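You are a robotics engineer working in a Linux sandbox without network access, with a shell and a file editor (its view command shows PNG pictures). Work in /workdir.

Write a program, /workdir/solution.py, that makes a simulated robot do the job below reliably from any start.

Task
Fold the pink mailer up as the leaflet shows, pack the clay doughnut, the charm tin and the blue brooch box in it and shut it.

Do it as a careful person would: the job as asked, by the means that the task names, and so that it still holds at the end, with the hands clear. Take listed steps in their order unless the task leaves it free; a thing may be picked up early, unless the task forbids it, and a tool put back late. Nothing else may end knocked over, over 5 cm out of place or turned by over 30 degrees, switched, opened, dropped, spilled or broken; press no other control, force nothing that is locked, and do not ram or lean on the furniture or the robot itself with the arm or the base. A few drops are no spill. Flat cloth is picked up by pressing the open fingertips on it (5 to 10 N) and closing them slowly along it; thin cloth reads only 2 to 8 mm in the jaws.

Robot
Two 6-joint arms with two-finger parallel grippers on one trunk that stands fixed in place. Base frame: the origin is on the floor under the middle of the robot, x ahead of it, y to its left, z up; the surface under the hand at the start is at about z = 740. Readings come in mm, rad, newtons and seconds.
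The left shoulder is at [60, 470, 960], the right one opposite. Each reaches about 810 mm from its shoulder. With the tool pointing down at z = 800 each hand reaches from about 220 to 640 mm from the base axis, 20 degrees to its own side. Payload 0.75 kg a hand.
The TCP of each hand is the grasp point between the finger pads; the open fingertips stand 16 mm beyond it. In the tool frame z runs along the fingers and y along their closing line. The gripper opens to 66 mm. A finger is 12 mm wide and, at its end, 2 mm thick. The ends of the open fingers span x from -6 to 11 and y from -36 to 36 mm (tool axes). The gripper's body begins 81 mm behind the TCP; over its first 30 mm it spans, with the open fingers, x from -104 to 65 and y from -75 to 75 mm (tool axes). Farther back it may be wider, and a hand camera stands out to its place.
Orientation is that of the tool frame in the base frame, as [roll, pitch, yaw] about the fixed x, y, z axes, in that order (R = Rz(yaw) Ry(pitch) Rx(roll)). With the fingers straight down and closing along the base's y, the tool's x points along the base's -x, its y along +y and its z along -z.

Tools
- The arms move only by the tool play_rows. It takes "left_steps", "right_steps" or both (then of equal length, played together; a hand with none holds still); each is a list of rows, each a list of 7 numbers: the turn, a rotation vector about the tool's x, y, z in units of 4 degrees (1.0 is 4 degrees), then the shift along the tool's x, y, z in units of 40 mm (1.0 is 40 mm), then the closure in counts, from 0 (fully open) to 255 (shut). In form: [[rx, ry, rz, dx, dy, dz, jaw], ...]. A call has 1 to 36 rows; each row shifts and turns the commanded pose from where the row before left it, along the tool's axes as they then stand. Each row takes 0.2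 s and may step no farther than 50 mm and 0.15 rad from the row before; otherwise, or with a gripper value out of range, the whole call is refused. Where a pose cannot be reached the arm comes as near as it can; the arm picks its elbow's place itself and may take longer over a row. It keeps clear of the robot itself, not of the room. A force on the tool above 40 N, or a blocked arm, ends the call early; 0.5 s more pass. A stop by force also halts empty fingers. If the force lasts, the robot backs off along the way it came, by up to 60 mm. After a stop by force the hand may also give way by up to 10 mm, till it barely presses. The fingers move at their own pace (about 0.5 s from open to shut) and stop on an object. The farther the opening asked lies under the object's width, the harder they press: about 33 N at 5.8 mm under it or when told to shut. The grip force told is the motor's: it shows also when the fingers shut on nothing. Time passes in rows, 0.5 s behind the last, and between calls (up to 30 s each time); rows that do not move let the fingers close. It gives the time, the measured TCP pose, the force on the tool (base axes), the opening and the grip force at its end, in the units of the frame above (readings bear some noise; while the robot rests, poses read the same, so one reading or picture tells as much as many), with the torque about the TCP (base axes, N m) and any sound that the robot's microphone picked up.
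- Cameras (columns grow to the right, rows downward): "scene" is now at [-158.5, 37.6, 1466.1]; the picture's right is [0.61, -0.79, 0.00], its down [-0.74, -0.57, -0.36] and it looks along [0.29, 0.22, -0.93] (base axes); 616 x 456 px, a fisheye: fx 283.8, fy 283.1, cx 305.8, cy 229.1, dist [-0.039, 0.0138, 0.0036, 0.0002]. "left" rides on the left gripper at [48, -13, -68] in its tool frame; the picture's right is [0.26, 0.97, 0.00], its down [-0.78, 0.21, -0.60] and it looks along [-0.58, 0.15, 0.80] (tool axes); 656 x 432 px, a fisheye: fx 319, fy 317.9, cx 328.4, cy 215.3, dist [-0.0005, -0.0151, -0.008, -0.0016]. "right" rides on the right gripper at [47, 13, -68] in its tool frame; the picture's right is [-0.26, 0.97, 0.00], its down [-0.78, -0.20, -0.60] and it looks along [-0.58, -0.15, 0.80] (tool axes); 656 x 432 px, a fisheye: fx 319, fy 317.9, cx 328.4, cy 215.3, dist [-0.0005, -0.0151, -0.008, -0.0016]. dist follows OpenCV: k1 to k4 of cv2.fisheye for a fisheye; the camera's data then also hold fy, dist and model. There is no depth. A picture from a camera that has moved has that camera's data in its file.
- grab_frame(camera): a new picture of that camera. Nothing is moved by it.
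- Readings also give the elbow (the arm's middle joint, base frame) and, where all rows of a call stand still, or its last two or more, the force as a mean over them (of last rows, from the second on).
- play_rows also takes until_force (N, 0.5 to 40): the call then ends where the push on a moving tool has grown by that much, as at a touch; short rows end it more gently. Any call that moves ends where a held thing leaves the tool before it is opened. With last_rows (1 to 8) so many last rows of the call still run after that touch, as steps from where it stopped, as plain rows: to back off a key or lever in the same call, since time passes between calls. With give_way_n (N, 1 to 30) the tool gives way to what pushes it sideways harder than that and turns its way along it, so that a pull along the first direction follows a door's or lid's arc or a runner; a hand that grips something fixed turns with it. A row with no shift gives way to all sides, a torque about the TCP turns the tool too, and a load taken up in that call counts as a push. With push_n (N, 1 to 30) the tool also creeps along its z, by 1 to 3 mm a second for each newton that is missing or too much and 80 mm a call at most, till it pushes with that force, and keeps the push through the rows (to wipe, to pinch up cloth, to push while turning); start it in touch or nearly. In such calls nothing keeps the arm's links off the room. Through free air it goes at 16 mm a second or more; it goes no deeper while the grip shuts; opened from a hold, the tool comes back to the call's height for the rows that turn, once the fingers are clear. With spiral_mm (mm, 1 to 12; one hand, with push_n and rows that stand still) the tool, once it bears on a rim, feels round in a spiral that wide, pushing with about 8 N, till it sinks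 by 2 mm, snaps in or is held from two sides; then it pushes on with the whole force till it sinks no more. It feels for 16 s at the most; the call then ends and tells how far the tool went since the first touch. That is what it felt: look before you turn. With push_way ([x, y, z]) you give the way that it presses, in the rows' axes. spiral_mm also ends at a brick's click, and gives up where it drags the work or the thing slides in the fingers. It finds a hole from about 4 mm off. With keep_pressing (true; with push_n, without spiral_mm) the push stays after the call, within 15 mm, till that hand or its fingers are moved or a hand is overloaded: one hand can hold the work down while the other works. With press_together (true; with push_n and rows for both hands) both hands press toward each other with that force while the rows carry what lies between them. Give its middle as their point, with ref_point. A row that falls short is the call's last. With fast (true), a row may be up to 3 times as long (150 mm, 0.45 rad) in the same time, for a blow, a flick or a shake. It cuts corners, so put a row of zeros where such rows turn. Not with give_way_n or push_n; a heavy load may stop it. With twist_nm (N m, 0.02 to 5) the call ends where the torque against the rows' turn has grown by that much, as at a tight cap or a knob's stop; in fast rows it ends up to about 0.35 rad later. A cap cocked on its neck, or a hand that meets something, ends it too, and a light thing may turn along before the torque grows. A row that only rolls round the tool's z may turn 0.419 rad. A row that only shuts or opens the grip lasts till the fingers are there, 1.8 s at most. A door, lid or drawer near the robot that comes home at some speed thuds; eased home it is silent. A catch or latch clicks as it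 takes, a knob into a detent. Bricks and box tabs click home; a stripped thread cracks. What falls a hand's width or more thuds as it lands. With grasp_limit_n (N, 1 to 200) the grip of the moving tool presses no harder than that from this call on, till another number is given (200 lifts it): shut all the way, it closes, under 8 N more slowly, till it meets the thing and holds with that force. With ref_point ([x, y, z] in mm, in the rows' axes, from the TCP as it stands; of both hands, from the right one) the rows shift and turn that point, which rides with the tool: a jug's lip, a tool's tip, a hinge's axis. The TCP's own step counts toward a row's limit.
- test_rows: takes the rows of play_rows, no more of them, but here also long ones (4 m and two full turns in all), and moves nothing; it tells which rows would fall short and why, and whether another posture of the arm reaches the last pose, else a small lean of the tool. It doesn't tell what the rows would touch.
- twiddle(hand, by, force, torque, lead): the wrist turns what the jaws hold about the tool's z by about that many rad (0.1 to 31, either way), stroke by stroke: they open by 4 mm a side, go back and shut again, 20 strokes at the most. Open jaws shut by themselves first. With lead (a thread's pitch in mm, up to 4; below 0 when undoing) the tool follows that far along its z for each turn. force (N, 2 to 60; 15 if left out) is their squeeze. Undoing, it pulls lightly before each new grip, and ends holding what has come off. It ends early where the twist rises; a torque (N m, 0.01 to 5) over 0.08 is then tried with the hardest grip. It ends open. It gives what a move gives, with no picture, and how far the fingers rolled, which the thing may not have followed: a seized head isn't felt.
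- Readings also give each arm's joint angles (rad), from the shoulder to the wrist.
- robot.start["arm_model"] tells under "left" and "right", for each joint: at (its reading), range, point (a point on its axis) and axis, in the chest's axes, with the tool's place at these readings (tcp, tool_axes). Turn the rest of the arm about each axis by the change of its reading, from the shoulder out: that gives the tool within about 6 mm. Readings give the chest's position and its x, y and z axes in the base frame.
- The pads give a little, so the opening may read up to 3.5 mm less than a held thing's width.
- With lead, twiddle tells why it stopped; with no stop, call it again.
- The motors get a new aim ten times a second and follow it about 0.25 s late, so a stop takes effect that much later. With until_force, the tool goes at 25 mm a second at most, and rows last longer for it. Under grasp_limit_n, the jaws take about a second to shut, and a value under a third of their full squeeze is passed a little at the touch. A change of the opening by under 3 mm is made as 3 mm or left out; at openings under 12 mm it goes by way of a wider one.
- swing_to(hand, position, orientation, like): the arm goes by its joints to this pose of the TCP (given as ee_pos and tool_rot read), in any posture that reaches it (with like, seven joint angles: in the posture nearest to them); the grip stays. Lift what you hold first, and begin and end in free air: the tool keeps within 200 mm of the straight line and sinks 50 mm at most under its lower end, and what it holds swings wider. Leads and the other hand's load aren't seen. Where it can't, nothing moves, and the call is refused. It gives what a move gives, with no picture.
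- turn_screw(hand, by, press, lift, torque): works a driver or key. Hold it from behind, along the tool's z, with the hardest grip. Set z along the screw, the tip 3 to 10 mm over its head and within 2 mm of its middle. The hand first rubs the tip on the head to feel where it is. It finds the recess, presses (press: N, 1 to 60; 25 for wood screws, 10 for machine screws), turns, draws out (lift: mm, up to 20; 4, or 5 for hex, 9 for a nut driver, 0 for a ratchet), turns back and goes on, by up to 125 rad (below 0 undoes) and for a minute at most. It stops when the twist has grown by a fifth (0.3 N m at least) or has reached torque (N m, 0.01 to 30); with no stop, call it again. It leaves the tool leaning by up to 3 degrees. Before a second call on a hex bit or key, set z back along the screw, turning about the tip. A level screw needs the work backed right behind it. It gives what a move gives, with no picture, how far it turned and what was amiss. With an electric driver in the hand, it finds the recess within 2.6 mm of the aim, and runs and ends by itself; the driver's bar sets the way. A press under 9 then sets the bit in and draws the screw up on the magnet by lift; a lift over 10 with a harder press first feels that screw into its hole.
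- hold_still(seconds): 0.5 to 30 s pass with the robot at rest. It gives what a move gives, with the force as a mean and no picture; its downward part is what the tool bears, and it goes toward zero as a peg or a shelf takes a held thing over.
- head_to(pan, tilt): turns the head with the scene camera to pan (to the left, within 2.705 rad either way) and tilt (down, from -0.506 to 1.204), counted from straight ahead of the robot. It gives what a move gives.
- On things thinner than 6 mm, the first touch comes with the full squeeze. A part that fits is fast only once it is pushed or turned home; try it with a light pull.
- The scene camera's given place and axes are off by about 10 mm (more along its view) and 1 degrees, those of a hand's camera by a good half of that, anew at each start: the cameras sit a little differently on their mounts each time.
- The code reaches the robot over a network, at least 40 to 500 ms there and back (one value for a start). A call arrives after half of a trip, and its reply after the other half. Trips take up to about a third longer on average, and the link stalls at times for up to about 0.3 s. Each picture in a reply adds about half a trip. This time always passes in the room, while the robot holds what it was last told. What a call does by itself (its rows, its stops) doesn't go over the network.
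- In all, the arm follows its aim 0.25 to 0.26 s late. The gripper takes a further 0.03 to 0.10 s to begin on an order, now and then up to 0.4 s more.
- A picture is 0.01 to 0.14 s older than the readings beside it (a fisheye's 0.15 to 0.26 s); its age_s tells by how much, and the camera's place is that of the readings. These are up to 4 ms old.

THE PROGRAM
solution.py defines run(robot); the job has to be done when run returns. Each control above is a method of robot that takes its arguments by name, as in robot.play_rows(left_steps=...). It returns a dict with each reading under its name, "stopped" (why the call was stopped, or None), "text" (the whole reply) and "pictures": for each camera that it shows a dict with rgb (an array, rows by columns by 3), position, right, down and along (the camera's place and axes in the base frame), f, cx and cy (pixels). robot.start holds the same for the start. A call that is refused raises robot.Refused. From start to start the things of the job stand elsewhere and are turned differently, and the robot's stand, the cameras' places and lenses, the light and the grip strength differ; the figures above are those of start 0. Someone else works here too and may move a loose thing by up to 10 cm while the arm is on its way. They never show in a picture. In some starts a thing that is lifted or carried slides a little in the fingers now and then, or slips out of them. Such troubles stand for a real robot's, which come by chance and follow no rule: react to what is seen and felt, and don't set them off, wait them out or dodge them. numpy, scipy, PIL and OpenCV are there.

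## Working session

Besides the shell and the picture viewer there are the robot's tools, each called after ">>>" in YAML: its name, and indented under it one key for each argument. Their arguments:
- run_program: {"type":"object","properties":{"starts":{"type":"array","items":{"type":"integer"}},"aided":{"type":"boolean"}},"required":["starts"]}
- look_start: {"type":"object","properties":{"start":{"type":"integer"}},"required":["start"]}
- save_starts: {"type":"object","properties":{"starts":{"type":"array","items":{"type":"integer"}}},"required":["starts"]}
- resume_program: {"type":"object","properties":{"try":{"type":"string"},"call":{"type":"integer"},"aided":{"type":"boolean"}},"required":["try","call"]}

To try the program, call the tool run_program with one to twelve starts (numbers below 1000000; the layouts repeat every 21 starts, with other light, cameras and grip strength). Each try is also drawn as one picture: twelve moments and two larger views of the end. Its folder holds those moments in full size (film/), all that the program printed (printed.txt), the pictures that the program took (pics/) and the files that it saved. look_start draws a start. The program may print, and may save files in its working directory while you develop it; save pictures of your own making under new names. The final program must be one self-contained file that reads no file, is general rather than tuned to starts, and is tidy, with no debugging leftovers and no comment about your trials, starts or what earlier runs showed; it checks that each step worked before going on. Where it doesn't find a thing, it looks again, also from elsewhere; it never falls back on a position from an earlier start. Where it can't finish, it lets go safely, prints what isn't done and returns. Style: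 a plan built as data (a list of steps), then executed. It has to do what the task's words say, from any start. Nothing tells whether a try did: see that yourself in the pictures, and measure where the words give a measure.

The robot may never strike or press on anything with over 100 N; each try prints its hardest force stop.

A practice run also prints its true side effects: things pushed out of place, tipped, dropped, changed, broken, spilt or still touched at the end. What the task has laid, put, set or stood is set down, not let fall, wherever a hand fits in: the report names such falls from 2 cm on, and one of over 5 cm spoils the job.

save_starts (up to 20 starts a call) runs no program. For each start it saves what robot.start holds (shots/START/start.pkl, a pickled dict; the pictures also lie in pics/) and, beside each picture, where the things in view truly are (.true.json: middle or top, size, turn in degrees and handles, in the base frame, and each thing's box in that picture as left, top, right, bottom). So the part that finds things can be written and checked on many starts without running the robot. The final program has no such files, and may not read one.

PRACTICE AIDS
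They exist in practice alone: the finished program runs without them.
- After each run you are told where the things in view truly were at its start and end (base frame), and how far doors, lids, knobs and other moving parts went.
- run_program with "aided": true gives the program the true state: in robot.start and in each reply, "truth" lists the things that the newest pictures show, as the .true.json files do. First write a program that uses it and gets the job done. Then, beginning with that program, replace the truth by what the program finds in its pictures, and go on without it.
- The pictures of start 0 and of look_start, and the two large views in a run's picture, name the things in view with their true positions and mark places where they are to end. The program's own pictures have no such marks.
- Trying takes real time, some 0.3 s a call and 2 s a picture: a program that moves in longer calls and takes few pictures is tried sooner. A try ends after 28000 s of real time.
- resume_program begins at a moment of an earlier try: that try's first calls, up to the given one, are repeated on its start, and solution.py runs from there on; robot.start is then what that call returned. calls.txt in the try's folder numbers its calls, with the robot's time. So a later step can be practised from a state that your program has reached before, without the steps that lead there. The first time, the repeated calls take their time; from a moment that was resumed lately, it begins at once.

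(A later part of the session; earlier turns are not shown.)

```bash
cd /workdir; cat dev/h4.py dev/h5.py dev/h6.py dev/s21.py dev/s23.py dev/s24.py dev/s17.py dev/dry.py dev/pic.py tl.py
```

```text
#include h3.py
def walls(job,twist=True):
    rig=job.rig; h,o='left','right'; ao=(40,-35,-90); tlook(job,'scene')
    hold(job,o,(-5,-20),ao,op=0,F=16)
    raise_wall(job,1,92,(-5,-30),ao,22)
    mark(job,'back'); ao=(30,-95,-70); rehold(job,o,(4,-10),ao,16,40); touching(job,o,{'back':57})
    raise_wall(job,-1,88,(4,-25),ao,24,{'back':57})
    rig.move({o:[Aim(job.arms[o].aim.tip),job.at(o,(0,0,70),ao),job.at(o,(-15,220,130),ao)]}); mark(job,'raised')
def twists(job):
    rig=job.rig; h,o='left','right'
    T=job.at(h,(0,190,140),(45,-80,-90)); rig.move({h:T},curved=True); rig.swing(h,T.tip,-1); tlook(job,h,o)
    set_wall(job,-1,135,55,{'back':55}); rig.move({h:job.at(h,(0,200,120),(52,-90,-90))})
    set_wall(job,1,135,55,{'front':80})
    T=job.at(h,(-10,210,140),(45,-80,-90)); rig.move({h:T},curved=True); rig.swing(h,T.tip,1); tlook(job,'left','right'); mark(job,'walls')
def cur(job,f0): return f0 if DRY else {**f0,**job.rig.robot.folds}
HOLD=(20,-65,90)
def hold_in(job,o,p=(-10,12),F=18,ao=HOLD):
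    rig=job.rig; rig.move({o:job.at(o,(-30,150,110),ao,0)},curved=True); tlook(job,o)
    rig.move({o:[job.at(o,(p[0]-8,p[1]+25,85),ao),job.at(o,(*p,22),ao)]})
    rig.move({o:[job.at(o,(*p,6),ao),job.at(o,(*p,6),ao,force=(0,0,-F))]},40,False)
def let_go(job,o,ao=HOLD):
    job.rig.move({o:[Aim(job.arms[o].aim.tip),job.at(o,(-18,45,85),ao),job.at(o,(-30,190,120),ao)]})
def fold_ear(job,h,s,f0,most=145):
    rig=job.rig; w='front' if s<0 else 'back'; n=f'left {w} ear'; N=(w,w+' ear'); ax=(52,-80,0)
    def E(e,z,k=1,off=5,rho=38,a=80):
        F=panel_frames({w:a,n:e})[n]; p=carry(F,(s*(56.5+z-5),85+rho,-off)); return job.at(h,(p[0],p[1],z),ax,0,(F[:3,2]*2-2*Z)*k)
    rig.move({h:job.at(h,(s*70,175,80),ax,0)},curved=True); tlook(job,h)
    rig.move({h:[E(0,40,0,24,80),E(0,36,0,22)]},100); touching(job,h,f0,'by')
    for e in np.linspace(0,most,4)[1:]:
        rig.move({h:[E(e-d,np.interp(e-d,(60,most),(36,24))) for d in (36,24,12,0)]},50,False); res(job,h,f'ear {e:.0f}',*N)
    touching(job,h,{**f0,h+n[4:]:e},e); tlook(job,h); rig.rest(6); res(job,h,'+6',*N)
    rig.move({h:[E(128,21,.7),E(110,17,.4),E(92,14,0)]},50,False); res(job,h,'back',*N)
    rig.move({h:[E(80,14,0),E(60,14,0,8),job.at(h,(s*20,150,70),ax)]},80,False); res(job,h,'rest',*N)
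def lift_side(job,h,f0):
    rig=job.rig; N=('outer','top','inner','front ear','back ear'); A=AA(job,h,-8)
    pick(job,h,-8,145,55,16,N[:3],need=3)
    def C(a,k=1,r=100): return A(88.3+r*cos(a)+2*sin(a),1.5+r*sin(a),k*2.6*np.array([0,-sin(a),cos(a)]),58)
    for a in (30,60,88):
        rig.move({h:[C(a-20),C(a-10),C(a)]},50,False); res(job,h,f'side {a}',*N)
    touching(job,h,{**f0,h+' outer':a},a); rig.rest(4); tlook(job,h)
    rig.move({h:[C(75,.6),C(60,.2),C(45,0),C(35,0),C(35,0,135)]},80,False); res(job,h,'rest',*N)
def roll_side(job,h,f0):
    rig=job.rig; N=('outer','top','inner','front ear','back ear','front','back')
    def U(o,p,rho=36):
        F=panel_frames({'left outer':o,'left top':p/2,'left inner':p/2})['left inner']; return carry(F,(-6,148.2+rho,-1)),F[:3,2]
    def R(o,p,lean,op,f=0,dz=0):
        u,n=U(o,p); return job.at(h,u+dz*Z,(lean,-90,0,-20*np.clip((56-lean)/40,0,1)),op,f*n if np.isscalar(f) else f,-1)
    rig.move({h:job.at(h,(-6,200,75),(50,-90,0),66,finger=-1)}); tlook(job,h)
    for a in ((40,0,50,66,0),(65,0,52,66,1),(90,0,54,66,2),(92,22,54,66,4),(92,45,52,66,4.5),(92,68,42,62,5),(90,90,28,52,(0,0,-5)),(90,112,14,44,(0,0,-5)),(90,135,4,37,(0,0,-6))):
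        rig.move({h:R(*a)},40,False); res(job,h,f'roll {a[0]} {a[1]} w{job.arms[h].opening:.0f}',*N,fi=-1)
    def S(lean,z=27,w=10,op=0,V=8): return job.at(h,(-6,89.8-w/2+(55-z)*sin(max(-lean-5,0))/2,z),(lean,-90,0,-20),op,(0,0,-V))
    tag=lambda t: f'{t} w{job.arms[h].opening:.1f} F{job.arms[h].force.round()}'
    for k in range(10):
        w=job.arms[h].opening if k else 22
        rig.move({h:[S(2,w=w)]+[S(2,w=w if k else 12)]*5},40,False); res(job,h,tag('shut'),*N)
        if job.arms[h].opening<13: break
    return S
def nudge_wall(job,h,s,f0):
    rig=job.rig; w='front' if s<0 else 'back'; ax=(52,-90,0,20 if s>0 else -5)
    A=lambda x,y=74,z=38,f=0: job.at(h,(s*x,y,z),ax,0,(-s*f,0,0))
    rig.move({h:[A(82,150,70),A(82)]}); rig.move({h:[A(68),A(63,f=1.2)]},30,False); res(job,h,'nudge',w,w+' ear'); touching(job,h,{**f0,w:90})
    rig.move({h:A(80)},30,False); rig.move({h:A(82,150,70)}); res(job,h,'nudged',w,w+' ear')
#include h4.py
def span_ears(job,o,f,F=10):
    rig=job.rig; ax=(55,-90,-90); N=('front','back','front ear','back ear')
    A=lambda z,op,F=0,y=71: job.at(o,(0,y,z),ax,op,(0,0,-F))
    rig.move({o:A(110,44,y=130)},curved=True); tlook(job,o); rig.move({o:A(68,44)}); rig.settle(o,tolerance=2); touching(job,o,f,'over'); res(job,o,'over',*N,fi=0)
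    for a in ((52,44,4),(48,34,6),(44,24,8),(40,14,F)):
        rig.move({o:[A(*a),A(*a)]},30,False); res(job,o,f'span {a} w{job.arms[o].opening:.0f}',*N,fi=0)
    touching(job,o,{**f,'front':90,'back':90},'span'); tlook(job,o)
def roll2(job,h,f0):
    rig=job.rig; N=('outer','top','inner','front ear','back ear','front','back')
    tag=lambda t: f'{t} w{job.arms[h].opening:.1f} F{job.arms[h].force.round()}'
    def U(o,p,rho):
        F=panel_frames({'left outer':o,'left top':p*.55,'left inner':p*.45})['left inner']; return carry(F,(-6,148.2+rho,-1)),F[:3,2]
    def R(o,p,rho,lean,op,f=0,V=0):
        u,n=U(o,p,rho); return job.at(h,u,(lean,-90,0,-20*np.clip((56-lean)/40,0,1)),op,f*n-V*Z,-1)
    rig.move({h:job.at(h,(-6,200,85),(50,-90,0),66,finger=-1)}); tlook(job,h)
    for a in ((40,0,44,50,66,0),(65,0,42,52,66,1),(90,0,39,54,66,2,1),(92,22,36,54,66,4,2),(92,45,36,52,66,4,1),(92,68,36,42,62,5),(90,90,36,28,54,0,5),(90,112,36,14,48,0,5),(90,135,36,4,40,0,6)):
        rig.move({h:R(*a)},40,False); res(job,h,tag(f'roll {a[0]} {a[1]}'),*N,fi=-1)
    def S(lean,z=27,w=10,op=0,V=8): return job.at(h,(-6,89.8-w/2,z),(lean,-90,0,-20),op,(0,0,-V))
    for k in range(5):
        w=job.arms[h].opening if k else 22
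        rig.move({h:[S(2,w=w)]+[S(2,w=w if k else 12)]*5},40,False); res(job,h,tag('shut'),*N)
        if job.arms[h].opening<13: break
    return S
#include h5.py
def roll3(job,h):
    rig=job.rig; N=('outer','top','inner','front ear','back ear','front','back')
    tag=lambda t: f'{t} w{job.arms[h].opening:.1f}'
    def U(o,p,rho):
        t=min(p*.8,95); F=panel_frames({'left outer':o,'left top':t,'left inner':p-t})['left inner']; return carry(F,(-4,148.2+rho,-1)),F[:3,2]
    def R(o,p,rho,lean,op,f=0,V=0):
        u,n=U(o,p,rho); return job.at(h,u,(lean,-90,0,-20*np.clip((56-lean)/40,0,1)),op,f*n-V*Z,-1)
    rig.move({h:job.at(h,(-6,200,85),(50,-90,0),66,finger=-1)}); tlook(job,h)
    rig.move({h:[R(*a) for a in ((40,0,44,50,66,0),(65,0,42,52,66,1),(90,0,40,54,66,2,1))]},40,False); res(job,h,tag('up'),*N,fi=-1)
    rig.move({h:[R(*a) for a in ((92,22,38,54,66,4,2),(92,45,38,52,66,4,1),(92,68,38,42,64,5),(90,90,38,28,58,0,5),(90,112,38,14,52,0,5),(90,135,38,4,44,0,5))]},40,False); res(job,h,tag('rolled'),*N,fi=-1)
    def S(z,w=10,op=0,V=0): return job.at(h,(-3,89.3-w/2,z),(0,-90,0,-20),op,(0,0,-V))
    rig.move({h:[S(15,30,36,2)]},40,False); res(job,h,tag('down'),*N)
    rig.move({h:[S(15,22),S(15,14)]+[S(15)]*3},40,False); res(job,h,tag('shut'),*N)
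    rig.move({h:[S(15)]*4},40,False,grasp_limit_n=6); res(job,h,tag('ease'),*N)
    for z,V in ((13,10),(11,16),(9,20)):
        rig.move({h:[S(z,V=V)]*3},40,False); res(job,h,tag('slide'),*N)
    rig.move({h:[S(12),S(12,op=14),S(12,op=14),S(12,op=24),S(12,op=24),S(75,op=24)]},80,False,grasp_limit_n=200); res(job,h,tag('open'),*N)
    ax=(10,-90,0,-20)
    rig.move({h:[job.at(h,(0,83,68),ax,0)]*3}); rig.settle(h)
    rig.move({h:[job.at(h,(0,83,58),ax,0,(0,0,-V)) for V in (0,6,12,12)]+[job.at(h,(0,83,80),ax,0)]},40,False); res(job,h,tag('pressed'),*N)
def twist_wing(job,h,f,most=115):
    rig=job.rig; N=('wing','lid','tuck'); tag=lambda t: f'{t} w{job.arms[h].opening:.1f}'
    def G(w,op=0,up=0,d=24,lean=28):
        d=d+up*sin(lean); return job.at(h,(56.5-d*sin(w),77+d*cos(w),126+up*cos(lean)),(lean,w-90,w-90),op)
    rig.move({h:G(0,36,70)},curved=True); tlook(job,h); rig.move({h:[G(0,36,50),G(0,36)]},80); touching(job,h,f,'in'); rig.settle(h,tolerance=2)
    rig.move({h:[G(0)]*4},40,False); res(job,h,tag('grip'),*N,fi=0)
    for w in np.linspace(0,most,4)[1:]:
        rig.move({h:[G(w-d) for d in (28,19,9,0)]},40,False); res(job,h,tag(f'twist {w:.0f}'),*N,fi=0); touching(job,h,{**f,h+' wing':w},w)
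    rig.rest(3); rig.move({h:[G(w) for w in (100,85,66)]},40,False)
    rig.move({h:[G(66,30),G(66,30),G(66,30,70)]},80,False); res(job,h,tag('rest'),*N,fi=0)
def pinch_wing(job,h,f,w0=62,most=158):
    rig=job.rig; N=('wing','lid','tuck'); tag=lambda t: f'{t} w{job.arms[h].opening:.1f}'
    def P(w,back=0,extra=0,rho=31,lean=27,push=0,up=0):
        b=np.array([-cos(w/2),-sin(w/2),0]); depth=rho*sin(w/2)-1.5*cos(w/2)-5*cos(lean)-back
        return job.at(h,np.array([56.5,77,120+up])+depth*b,(lean,w/2-180,w/2-180),min(66,2*(rho*cos(w/2)+1.5*sin(w/2))+extra),push*b)
    rig.move({h:P(w0,30,10,up=40)}); tlook(job,h)
    if not DRY: w0=rig.robot.folds[h+' wing']
    rig.move({h:[P(w0,12,10)]},80); rig.settle(h,tolerance=2); touching(job,h,{**f,h+' wing':w0},'near')
    rig.move({h:[P(w0,0,10),P(w0,0,3),P(w0,push=1)]},30,False); res(job,h,tag('touch'),*N,fi=0); touching(job,h,{**f,h+' wing':w0},'touch')
    for w in np.linspace(w0,most,5)[1:]:
        rig.move({h:[P(w-d,push=1) for d in (16,8,0)]},40,False); res(job,h,tag(f'pinch {w:.0f}'),*N,fi=0)
    touching(job,h,{**f,h+' wing':w},w); rig.rest(6); res(job,h,tag('+6'),*N,fi=0)
    rig.move({h:[P(w) for w in (140,120,100,88)]+[P(88,4,16),P(88,14,16),P(88,34,16,up=40)]},60,False); res(job,h,tag('rest'),*N,fi=0)
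TRAY={'front':88,'back':89,**{h+' '+n:v for h in SIDE for n,v in (('front ear',90),('back ear',90),('outer',90),('top',82),('inner',98))}}
def hold_wall(job,o,x=-25,V=14):
    rig=job.rig; S=lambda z,op,V=0: job.at(o,(x,85,z),(0,-90,0,-20),op,(0,0,-V))
    rig.move({o:S(90,34)}); tlook(job,o); rig.move({o:[S(70,34),S(25,34)]},100); rig.settle(o); rig.move({o:[S(25,0)]*4+[S(25,0,V)]},40,False)
def leave_wall(job,o,x=-25):
    rig=job.rig; T=job.arms[o].aim.tip
    rig.move({o:[Aim(T,0),Aim(T,30),Aim(T,30),Aim(pose(65*Z)@T,30)]},100)
def fold_ear2(job,h,s,f0,most=155,e0=0,a=80):
    rig=job.rig; w='front' if s<0 else 'back'; n=f'left {w} ear'; N=(w,w+' ear'); ax=(52,-80,0)
    def E(e,z,k=1,off=5,rho=38):
        F=panel_frames({w:a,n:e})[n]; p=carry(F,(s*(56.5+z-5),85+rho,-off)); return job.at(h,(p[0],p[1],z),ax,0,(F[:3,2]*2-(2 if a<85 else 0)*Z)*k)
    rig.move({h:job.at(h,(s*(70-e0),175,80),ax,0)},curved=True); tlook(job,h)
    rig.move({h:[E(e0,40,0,24-e0/4,80),E(e0,36,0,22-e0/4)]},100); touching(job,h,f0,'by')
    rig.move({h:[E(e,np.interp(e,(60,most),(36,24))) for e in np.linspace(e0,most,int((most-e0)/12))[1:]]},50,False); res(job,h,f'ear',*N)
    touching(job,h,{**f0,h+n[4:]:most},most); rig.rest(6); res(job,h,'+6',*N)
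    rig.move({h:[E(135,21,.7),E(115,17,.4),E(98,14,0)]},50,False); res(job,h,'back',*N)
    rig.move({h:[E(86,14,0),E(75,14,0,8),job.at(h,(s*12,150,60),ax)]},80,False); res(job,h,'rest',*N)
def twist_tuck(job,h,f,most=100):
    rig=job.rig; N=('tuck','lid','back','left wing','right wing'); tag=lambda t: f'{t} w{job.arms[h].opening:.1f}'
    def G(t,op=0,rho=22,V=0): return job.at(h,(56.5-rho*sin(t),0.47*(rho-22),164.1+rho*cos(t)),(25,-90,-90,-t),op,(0,0,-V))
    rig.move({h:G(0,40,62)},curved=True); tlook(job,h); rig.move({h:[G(0,40,60),G(0,40)]},80); touching(job,h,f,'in'); rig.settle(h,tolerance=2)
    rig.move({h:[G(0)]*4+[G(0,V=5)]},40,False); res(job,h,tag('grip'),*N,fi=0)
    for t in np.linspace(0,most,4)[1:]:
        rig.move({h:[G(t-d,V=5) for d in (24,16,8,0)]},40,False); res(job,h,tag(f'twist {t:.0f}'),*N,fi=0); touching(job,h,{**f,'tuck':t},t)
    rig.rest(2); rig.move({h:[G(t,V=v) for t,v in ((85,3),(70,2),(55,0))]},40,False)
    rig.move({h:[G(55,30),G(55,30),G(55,30,75)]},80,False); res(job,h,tag('rest'),*N,fi=0)
def shift(job,o,goal):
    T=goal@inverse(job.place)@job.arms[o].aim.tip; job.place=goal
    job.rig.move({o:[Aim(job.arms[o].aim.tip,force=-2*Z),Aim(T,force=-2*Z),Aim(T,force=-14*Z)]},60,False)
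def shut_lid(job,h,f,t0=55,t1=110):
    rig=job.rig; N=('tuck','lid','back','front','left wing','right wing'); tag=lambda t: f'{t} w{job.arms[h].opening:.1f}'
    def P(l,t,back=0,extra=0,rho=26,push=0,F=0):
        c=np.array([56.5-109.4*sin(l),0,54.7+109.4*cos(l)]); a=l+t/2; b=np.array([-cos(a),0,-sin(a)])
        return job.at(h,c+(rho*sin(t/2)-1.5*cos(t/2)-back)*b,(np.interp(l,(10,50),(32,20)),-90,-90,90-a),min(66,2*(rho*cos(t/2)+1.5*sin(t/2))+extra),push*b-F*Z)
    def Q(l,t,pitch,op,V=0,up=0,rho=26):
        p=carry(panel_frames({'back':90,'lid':l,'tuck':t})['tuck'],(TUCK+rho,0,0)); return job.at(h,p+(2.5+up)*Z,(32,-90,-90,pitch),op,(V/7,0,-V),-1)
    rig.move({h:Q(0,t0,-15,56,up=40)}); tlook(job,h); rig.move({h:Q(0,t0,5,56,up=12)}); rig.settle(h); touching(job,h,{**f,'tuck':t0},'above')
    for a in ((0,t0,5,56,1),(2,72,18,56,5),(4,95,35,54,9),(4,95,36,44,9)):
        rig.move({h:Q(*a)},30,False); res(job,h,tag(f'bow {a[:2]}'),*N,fi=-1)
    for l,t,V in ((5,98,9),(7,t1,7),(15,t1,6),(25,t1,4.5),(35,t1,3.5),(45,t1,3),(55,t1,2),(62,t1,2),(68,t1,2),(73,t1,2)):
        rig.move({h:[P(l,t,1,F=V)]*2},30,False); res(job,h,tag(f'lid {l} {t}'),*N,fi=0)
    touching(job,h,{**f,'tuck':t,'lid':l},'in'); mark(job,'entered')
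    def L(l,op,up=0,F=0,r=83,pitch=-30):
        return job.at(h,(56.5-r*sin(l)+(2+up)*cos(l),0,54.7+r*cos(l)+(2+up)*sin(l)),(20,-90,-90,pitch),op,-F*Z,1)
    rig.move({h:[L(73,44,F=3,pitch=-38),L(73,56,F=3,pitch=-34),L(73,66,F=3,pitch=-10),L(73,66,F=3,pitch=10)]},30,False); res(job,h,tag('let go'),*N)
    for l,F in ((80,6),(86,8),(90,8),(91,12)):
        rig.move({h:L(l,66,F=F,pitch=10)},30,False); res(job,h,tag(f'push {l}'),*N)
    rig.rest(8); res(job,h,'+8',*N); rig.move({h:L(90,66,80,pitch=10)},60,False); res(job,h,'off',*N)
    for k in range(2): rig.rest(20); res(job,h,'+20',*N)
    tlook(job,h,'scene')
#include h5.py
def script(job):
    rig=job.rig; f={'front':78,'back':78}
    for h in ('right','left'):
        o=OTHER[h]; hold_in(job,o)
        for s in (1,-1):
            fold_ear(job,h,s,f,142); f[f"{h} {'back' if s>0 else 'front'} ear"]=88
        if h=='right': rig.move({h:job.at(h,(-20,200,120),(40,-80,0))}); let_go(job,o); mark(job,'rears')
    rehold(job,o,(-10,45),HOLD,18); lift_side(job,h,f); f['left outer']=45; let_go(job,o); mark(job,'lifted')
    span_ears(job,o,f); mark(job,'span')
    S=roll2(job,h,f); mark(job,'pinched')
    rig.move({h:[S(2,op=22,V=0)]*5},40,False); res(job,h,'open','outer','top','inner')
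#include h6.py
def script(job):
    rig=job.rig; h,o='right','left'; f=dict(TRAY); g={k:v for k,v in f.items() if 'right' not in k}
    hold_wall(job,o); g.update({'right front ear':70,'right back ear':70})
    fold_ear2(job,h,1,g,160,45,88); g['right back ear']=95; fold_ear2(job,h,-1,g,152,45,88); mark(job,'ears')
    lift_side(job,h,{}); mark(job,'lifted'); roll3(job,h); mark(job,'tray')
    assert DRY or rig.robot.folds['right inner']>85
    rig.move({h:job.at(h,(-30,170,150),(20,-90,-45))}); shift(job,o,on_table(345,-20,0))
    twist_wing(job,h,f); pinch_wing(job,h,f); f['right wing']=92
    leave_wall(job,o); rig.move({o:job.at(o,(-30,190,170),(20,-90,-45)),h:[job.at(h,(60,170,170),(20,-100,-90)),job.at(h,(-30,170,130),(10,-90,0,-20))]}); h,o=o,h
    hold_wall(job,o); shift(job,o,on_table(365,50,0))
    twist_wing(job,h,f); pinch_wing(job,h,f); f['left wing']=92
    leave_wall(job,o); rig.move({o:job.at(o,(-30,200,130),(30,-90,-90)),h:job.at(h,(60,120,240),(20,-100,-100))}); mark(job,'wings')
    twist_tuck(job,h,f,96); tlook(job,'right','scene'); mark(job,'tuck')
    shut_lid(job,h,f,53)
#include h6.py
def script(job):
    rig=job.rig; h,o='left','right'; f=dict(TRAY); f.update({'left wing':94,'right wing':94,'tuck':52})
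    shut_lid(job,h,f,52)
#include h4.py
def script(job):
    if not STATE and not DRY: setup(job)
    walls(job); f={'front':78,'back':78}
    for h in ('left',):
        o=OTHER[h]; hold_in(job,o); touching(job,o,f)
        for s in (1,-1): fold_ear(job,h,s,f); f[h+(' front ear' if s<0 else ' back ear')]=82
    rehold(job,o,(-10,45),HOLD,20,12); touching(job,o,f); mark(job,'ears')
    lift_side(job,h,f); mark(job,'lifted'); roll_side(job,h,f)
"""dry.py script rundir mark [-v]: run a script without robot, printing tight clearances."""
import sys; sys.path.insert(0,'/workdir/dev')
import lib; from lib import *
from scipy.spatial import ConvexHull
from functools import lru_cache
@lru_cache(None)
def geo(o): return hand_points(o),[np.unique(ConvexHull(p).equations.round(6),axis=0) for p in hand_parts(o)]
NAMES=['rail','block','eye','wrist','tip+','tip-','fin+','fin-']
def sdf(aim,pts):
    p=carry(inverse(aim.tip@pose(-TIP)),pts); return np.array([(p@e[:,:3].T+e[:,3]).max(1).min() for e in geo(round(aim.opening))[1]])
def pts(aim): return carry(aim.tip@pose(-TIP),geo(round(aim.opening))[0])
def apart(a,b): return min(sdf(a,pts(b)).min(),sdf(b,pts(a)).min())
GRID={}
for n,(*_,o) in PANELS.items():
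    g=np.stack(np.meshgrid(np.arange(-110,270,5.),np.arange(-200,201,5.)),-1).reshape(-1,2); g=np.r_[g[within(o,g)],RIMS[n][0][:,:2],o]; GRID[n]=np.c_[g,np.full(len(g),1.5)]
def panels(job,aim,folds,lim=4):
    F=panel_frames(folds); out=[]
    for n,g in GRID.items():
        d=sdf(aim,carry(job.place@F[n],g))-1.5
        out+=[f'{short(n)}/{NAMES[k]}:{v:.0f}' for k,v in enumerate(d) if v<lim]
    return ' '.join(out)
def move(self,ways,speed=150,free=True,curved=False,**o):
    ways={h:[self.arms[h].aim]+(w if isinstance(w,list) else [w]) for h,w in ways.items()}; W={}
    def low(k,v): W[k]=min(W.get(k,1e9),v)
    for i in range(1,max(map(len,ways.values()))):
        legs={}
        for h,w in ways.items():
            a,b=w[min(i,len(w))-1],w[min(i,len(w)-1)]; b.opening=a.opening if b.opening is None else b.opening
            legs[h]=(Arm.curve if curved else Arm.leg)(self.arms[h],a,b)
        n=int(max(max(l/12,a/0.15) for _,l,a in legs.values()))+1
        for t in np.arange(1,n+1)/n:
            for h,l in legs.items():
                a=self.arms[h].aim=l[0](t); self.arms[h].motors=self.arms[h].motors_for(a.tip); self.arms[h].opening=a.opening; low(h[0]+'lee',leeway(h,a.tip,self.arms[h].bow))
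                p=pts(a); low(h[0]+'tab',p[geo(round(a.opening))[0][:,2]<-30,2].min()-TABLE)
            low('hands',apart(*[a.aim for a in self.arms.values()])-10)
    f=sys._getframe(1); t={k:round(v) for k,v in W.items() if v<10 or '-v' in sys.argv}
    if t: print(f'{f.f_code.co_name}:{f.f_lineno}',t)
def swing(self,h,tip,bow=None):
    a=self.arms[h]; a.bow=bow or a.bow; a.aim=Aim(tip,a.aim.opening); a.motors=a.motors_for(tip); print('swing',h,np.degrees(a.motors).round())
class Fake:
    n=0; t=0; Refused=KeyError
    def __init__(s): s.folds={k:0 for k in CREASES}; s.things={}; s.now={}
    def state(s): return ''
if __name__=='__main__':
    Rig.move=move; Rig.swing=swing; Rig.settle=Rig.rest=Rig.picture=lambda *a,**k:None; Job.sight=Job.look=lambda *a,**k:True
    job=revive(pickle.load(open(sys.argv[2]+'/marks.pkl','rb'))[sys.argv[3]][1]); job.rig.robot=Fake()
    G=vars(lib); G.update(DRY=True,mark=lambda *a:None,touching=lambda job,h,folds,tag='':print('  ',tag,h[0],panels(job,job.arms[h].aim,folds)))
    exec(compile(open(sys.argv[1]).read(),sys.argv[1],'exec'),G); G['script'](job)
"""pic.py rundir out cols scale call...: montage of recorded pictures"""
import sys,pickle,cv2,numpy as np
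R={r[0]:r for r in pickle.load(open(sys.argv[1]+'/rec.pkl','rb'))}; cols,sc=int(sys.argv[3]),float(sys.argv[4]); ims=[]
if len(sys.argv)==5: print([(n,r[2]['camera'][0]) for n,r in R.items() if r[1]=='grab_frame']); sys.exit()
for n in sys.argv[5:]:
    for c,p in R[int(n)][3]['pictures'].items():
        im=cv2.imdecode(p['rgb'],1)[...,::-1]
        if c!='scene': im=im[::-1,::-1]
        im=cv2.resize(im,(int(656*sc),int(432*sc)),interpolation=cv2.INTER_AREA if sc<1 else cv2.INTER_CUBIC); cv2.putText(im,n+c,(3,14),0,0.5,(0,255,255),1); ims.append(im)
while len(ims)%cols: ims.append(ims[0]*0)
cv2.imwrite(sys.argv[2],np.vstack([np.hstack(ims[i:i+cols]) for i in range(0,len(ims),cols)]))
import json,pickle,numpy as np
def truth(s):
    T={}
    for c in ['scene','right','left']:
        for x in json.load(open(f'/workdir/shots/{s}/pics/000_{c}.true.json'))['things']:
            T[x['name']]=x
    return T
def start(s): return pickle.load(open(f'/workdir/shots/{s}/start.pkl','rb'))
```

```bash
cd /workdir; for r in 029_start13 038_start13 041_start13 043_start13 046_start13; do echo $r; python3 dev/pic.py runs/$r x 1 1; done
```

```text
029_start13
[(61, 's'), (67, 'l'), (77, 'l'), (81, 'l'), (82, 'r'), (90, 'l'), (95, 'l'), (105, 'l'), (109, 'l'), (110, 'r'), (118, 'l'), (122, 'l'), (123, 'r'), (125, 'l'), (129, 'l'), (133, 's'), (137, 'l'), (138, 's'), (141, 'l'), (145, 'l'), (149, 's'), (153, 'l'), (154, 's'), (157, 'l'), (158, 'r'), (160, 'r'), (164, 'l'), (169, 'l'), (173, 'l'), (178, 'l'), (185, 'l'), (197, 'l'), (200, 'l'), (206, 'l'), (207, 'r')]
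038_start13
[(160, 'l'), (164, 'r'), (169, 'r'), (174, 'r'), (179, 'r'), (186, 'r'), (190, 'l'), (195, 'l'), (200, 'l'), (205, 'l'), (213, 'l'), (225, 'l'), (229, 'r'), (235, 'r'), (237, 'l')]
041_start13
[(281, 'r'), (282, 's')]
043_start13
[(284, 'l'), (290, 'r'), (297, 'r'), (305, 'r'), (317, 'r'), (320, 'r'), (339, 'r'), (349, 'r'), (361, 'r'), (366, 'l'), (377, 'l'), (390, 'l'), (399, 'r'), (400, 's')]
046_start13
[(402, 'l'), (427, 'l'), (428, 's')]
```

```bash
cd /workdir; python3 dev/pic.py runs/029_start13 /tmp/a.png 4 0.6 61 67 77 81 82 90 95 109 110 118 125 129 137 141 157 158;  python3 dev/pic.py runs/043_start13 /tmp/b.png 4 0.6 284 290 297 305 317 320 339 349 361 366 377 390 399 400
```

```text
(no output)
```

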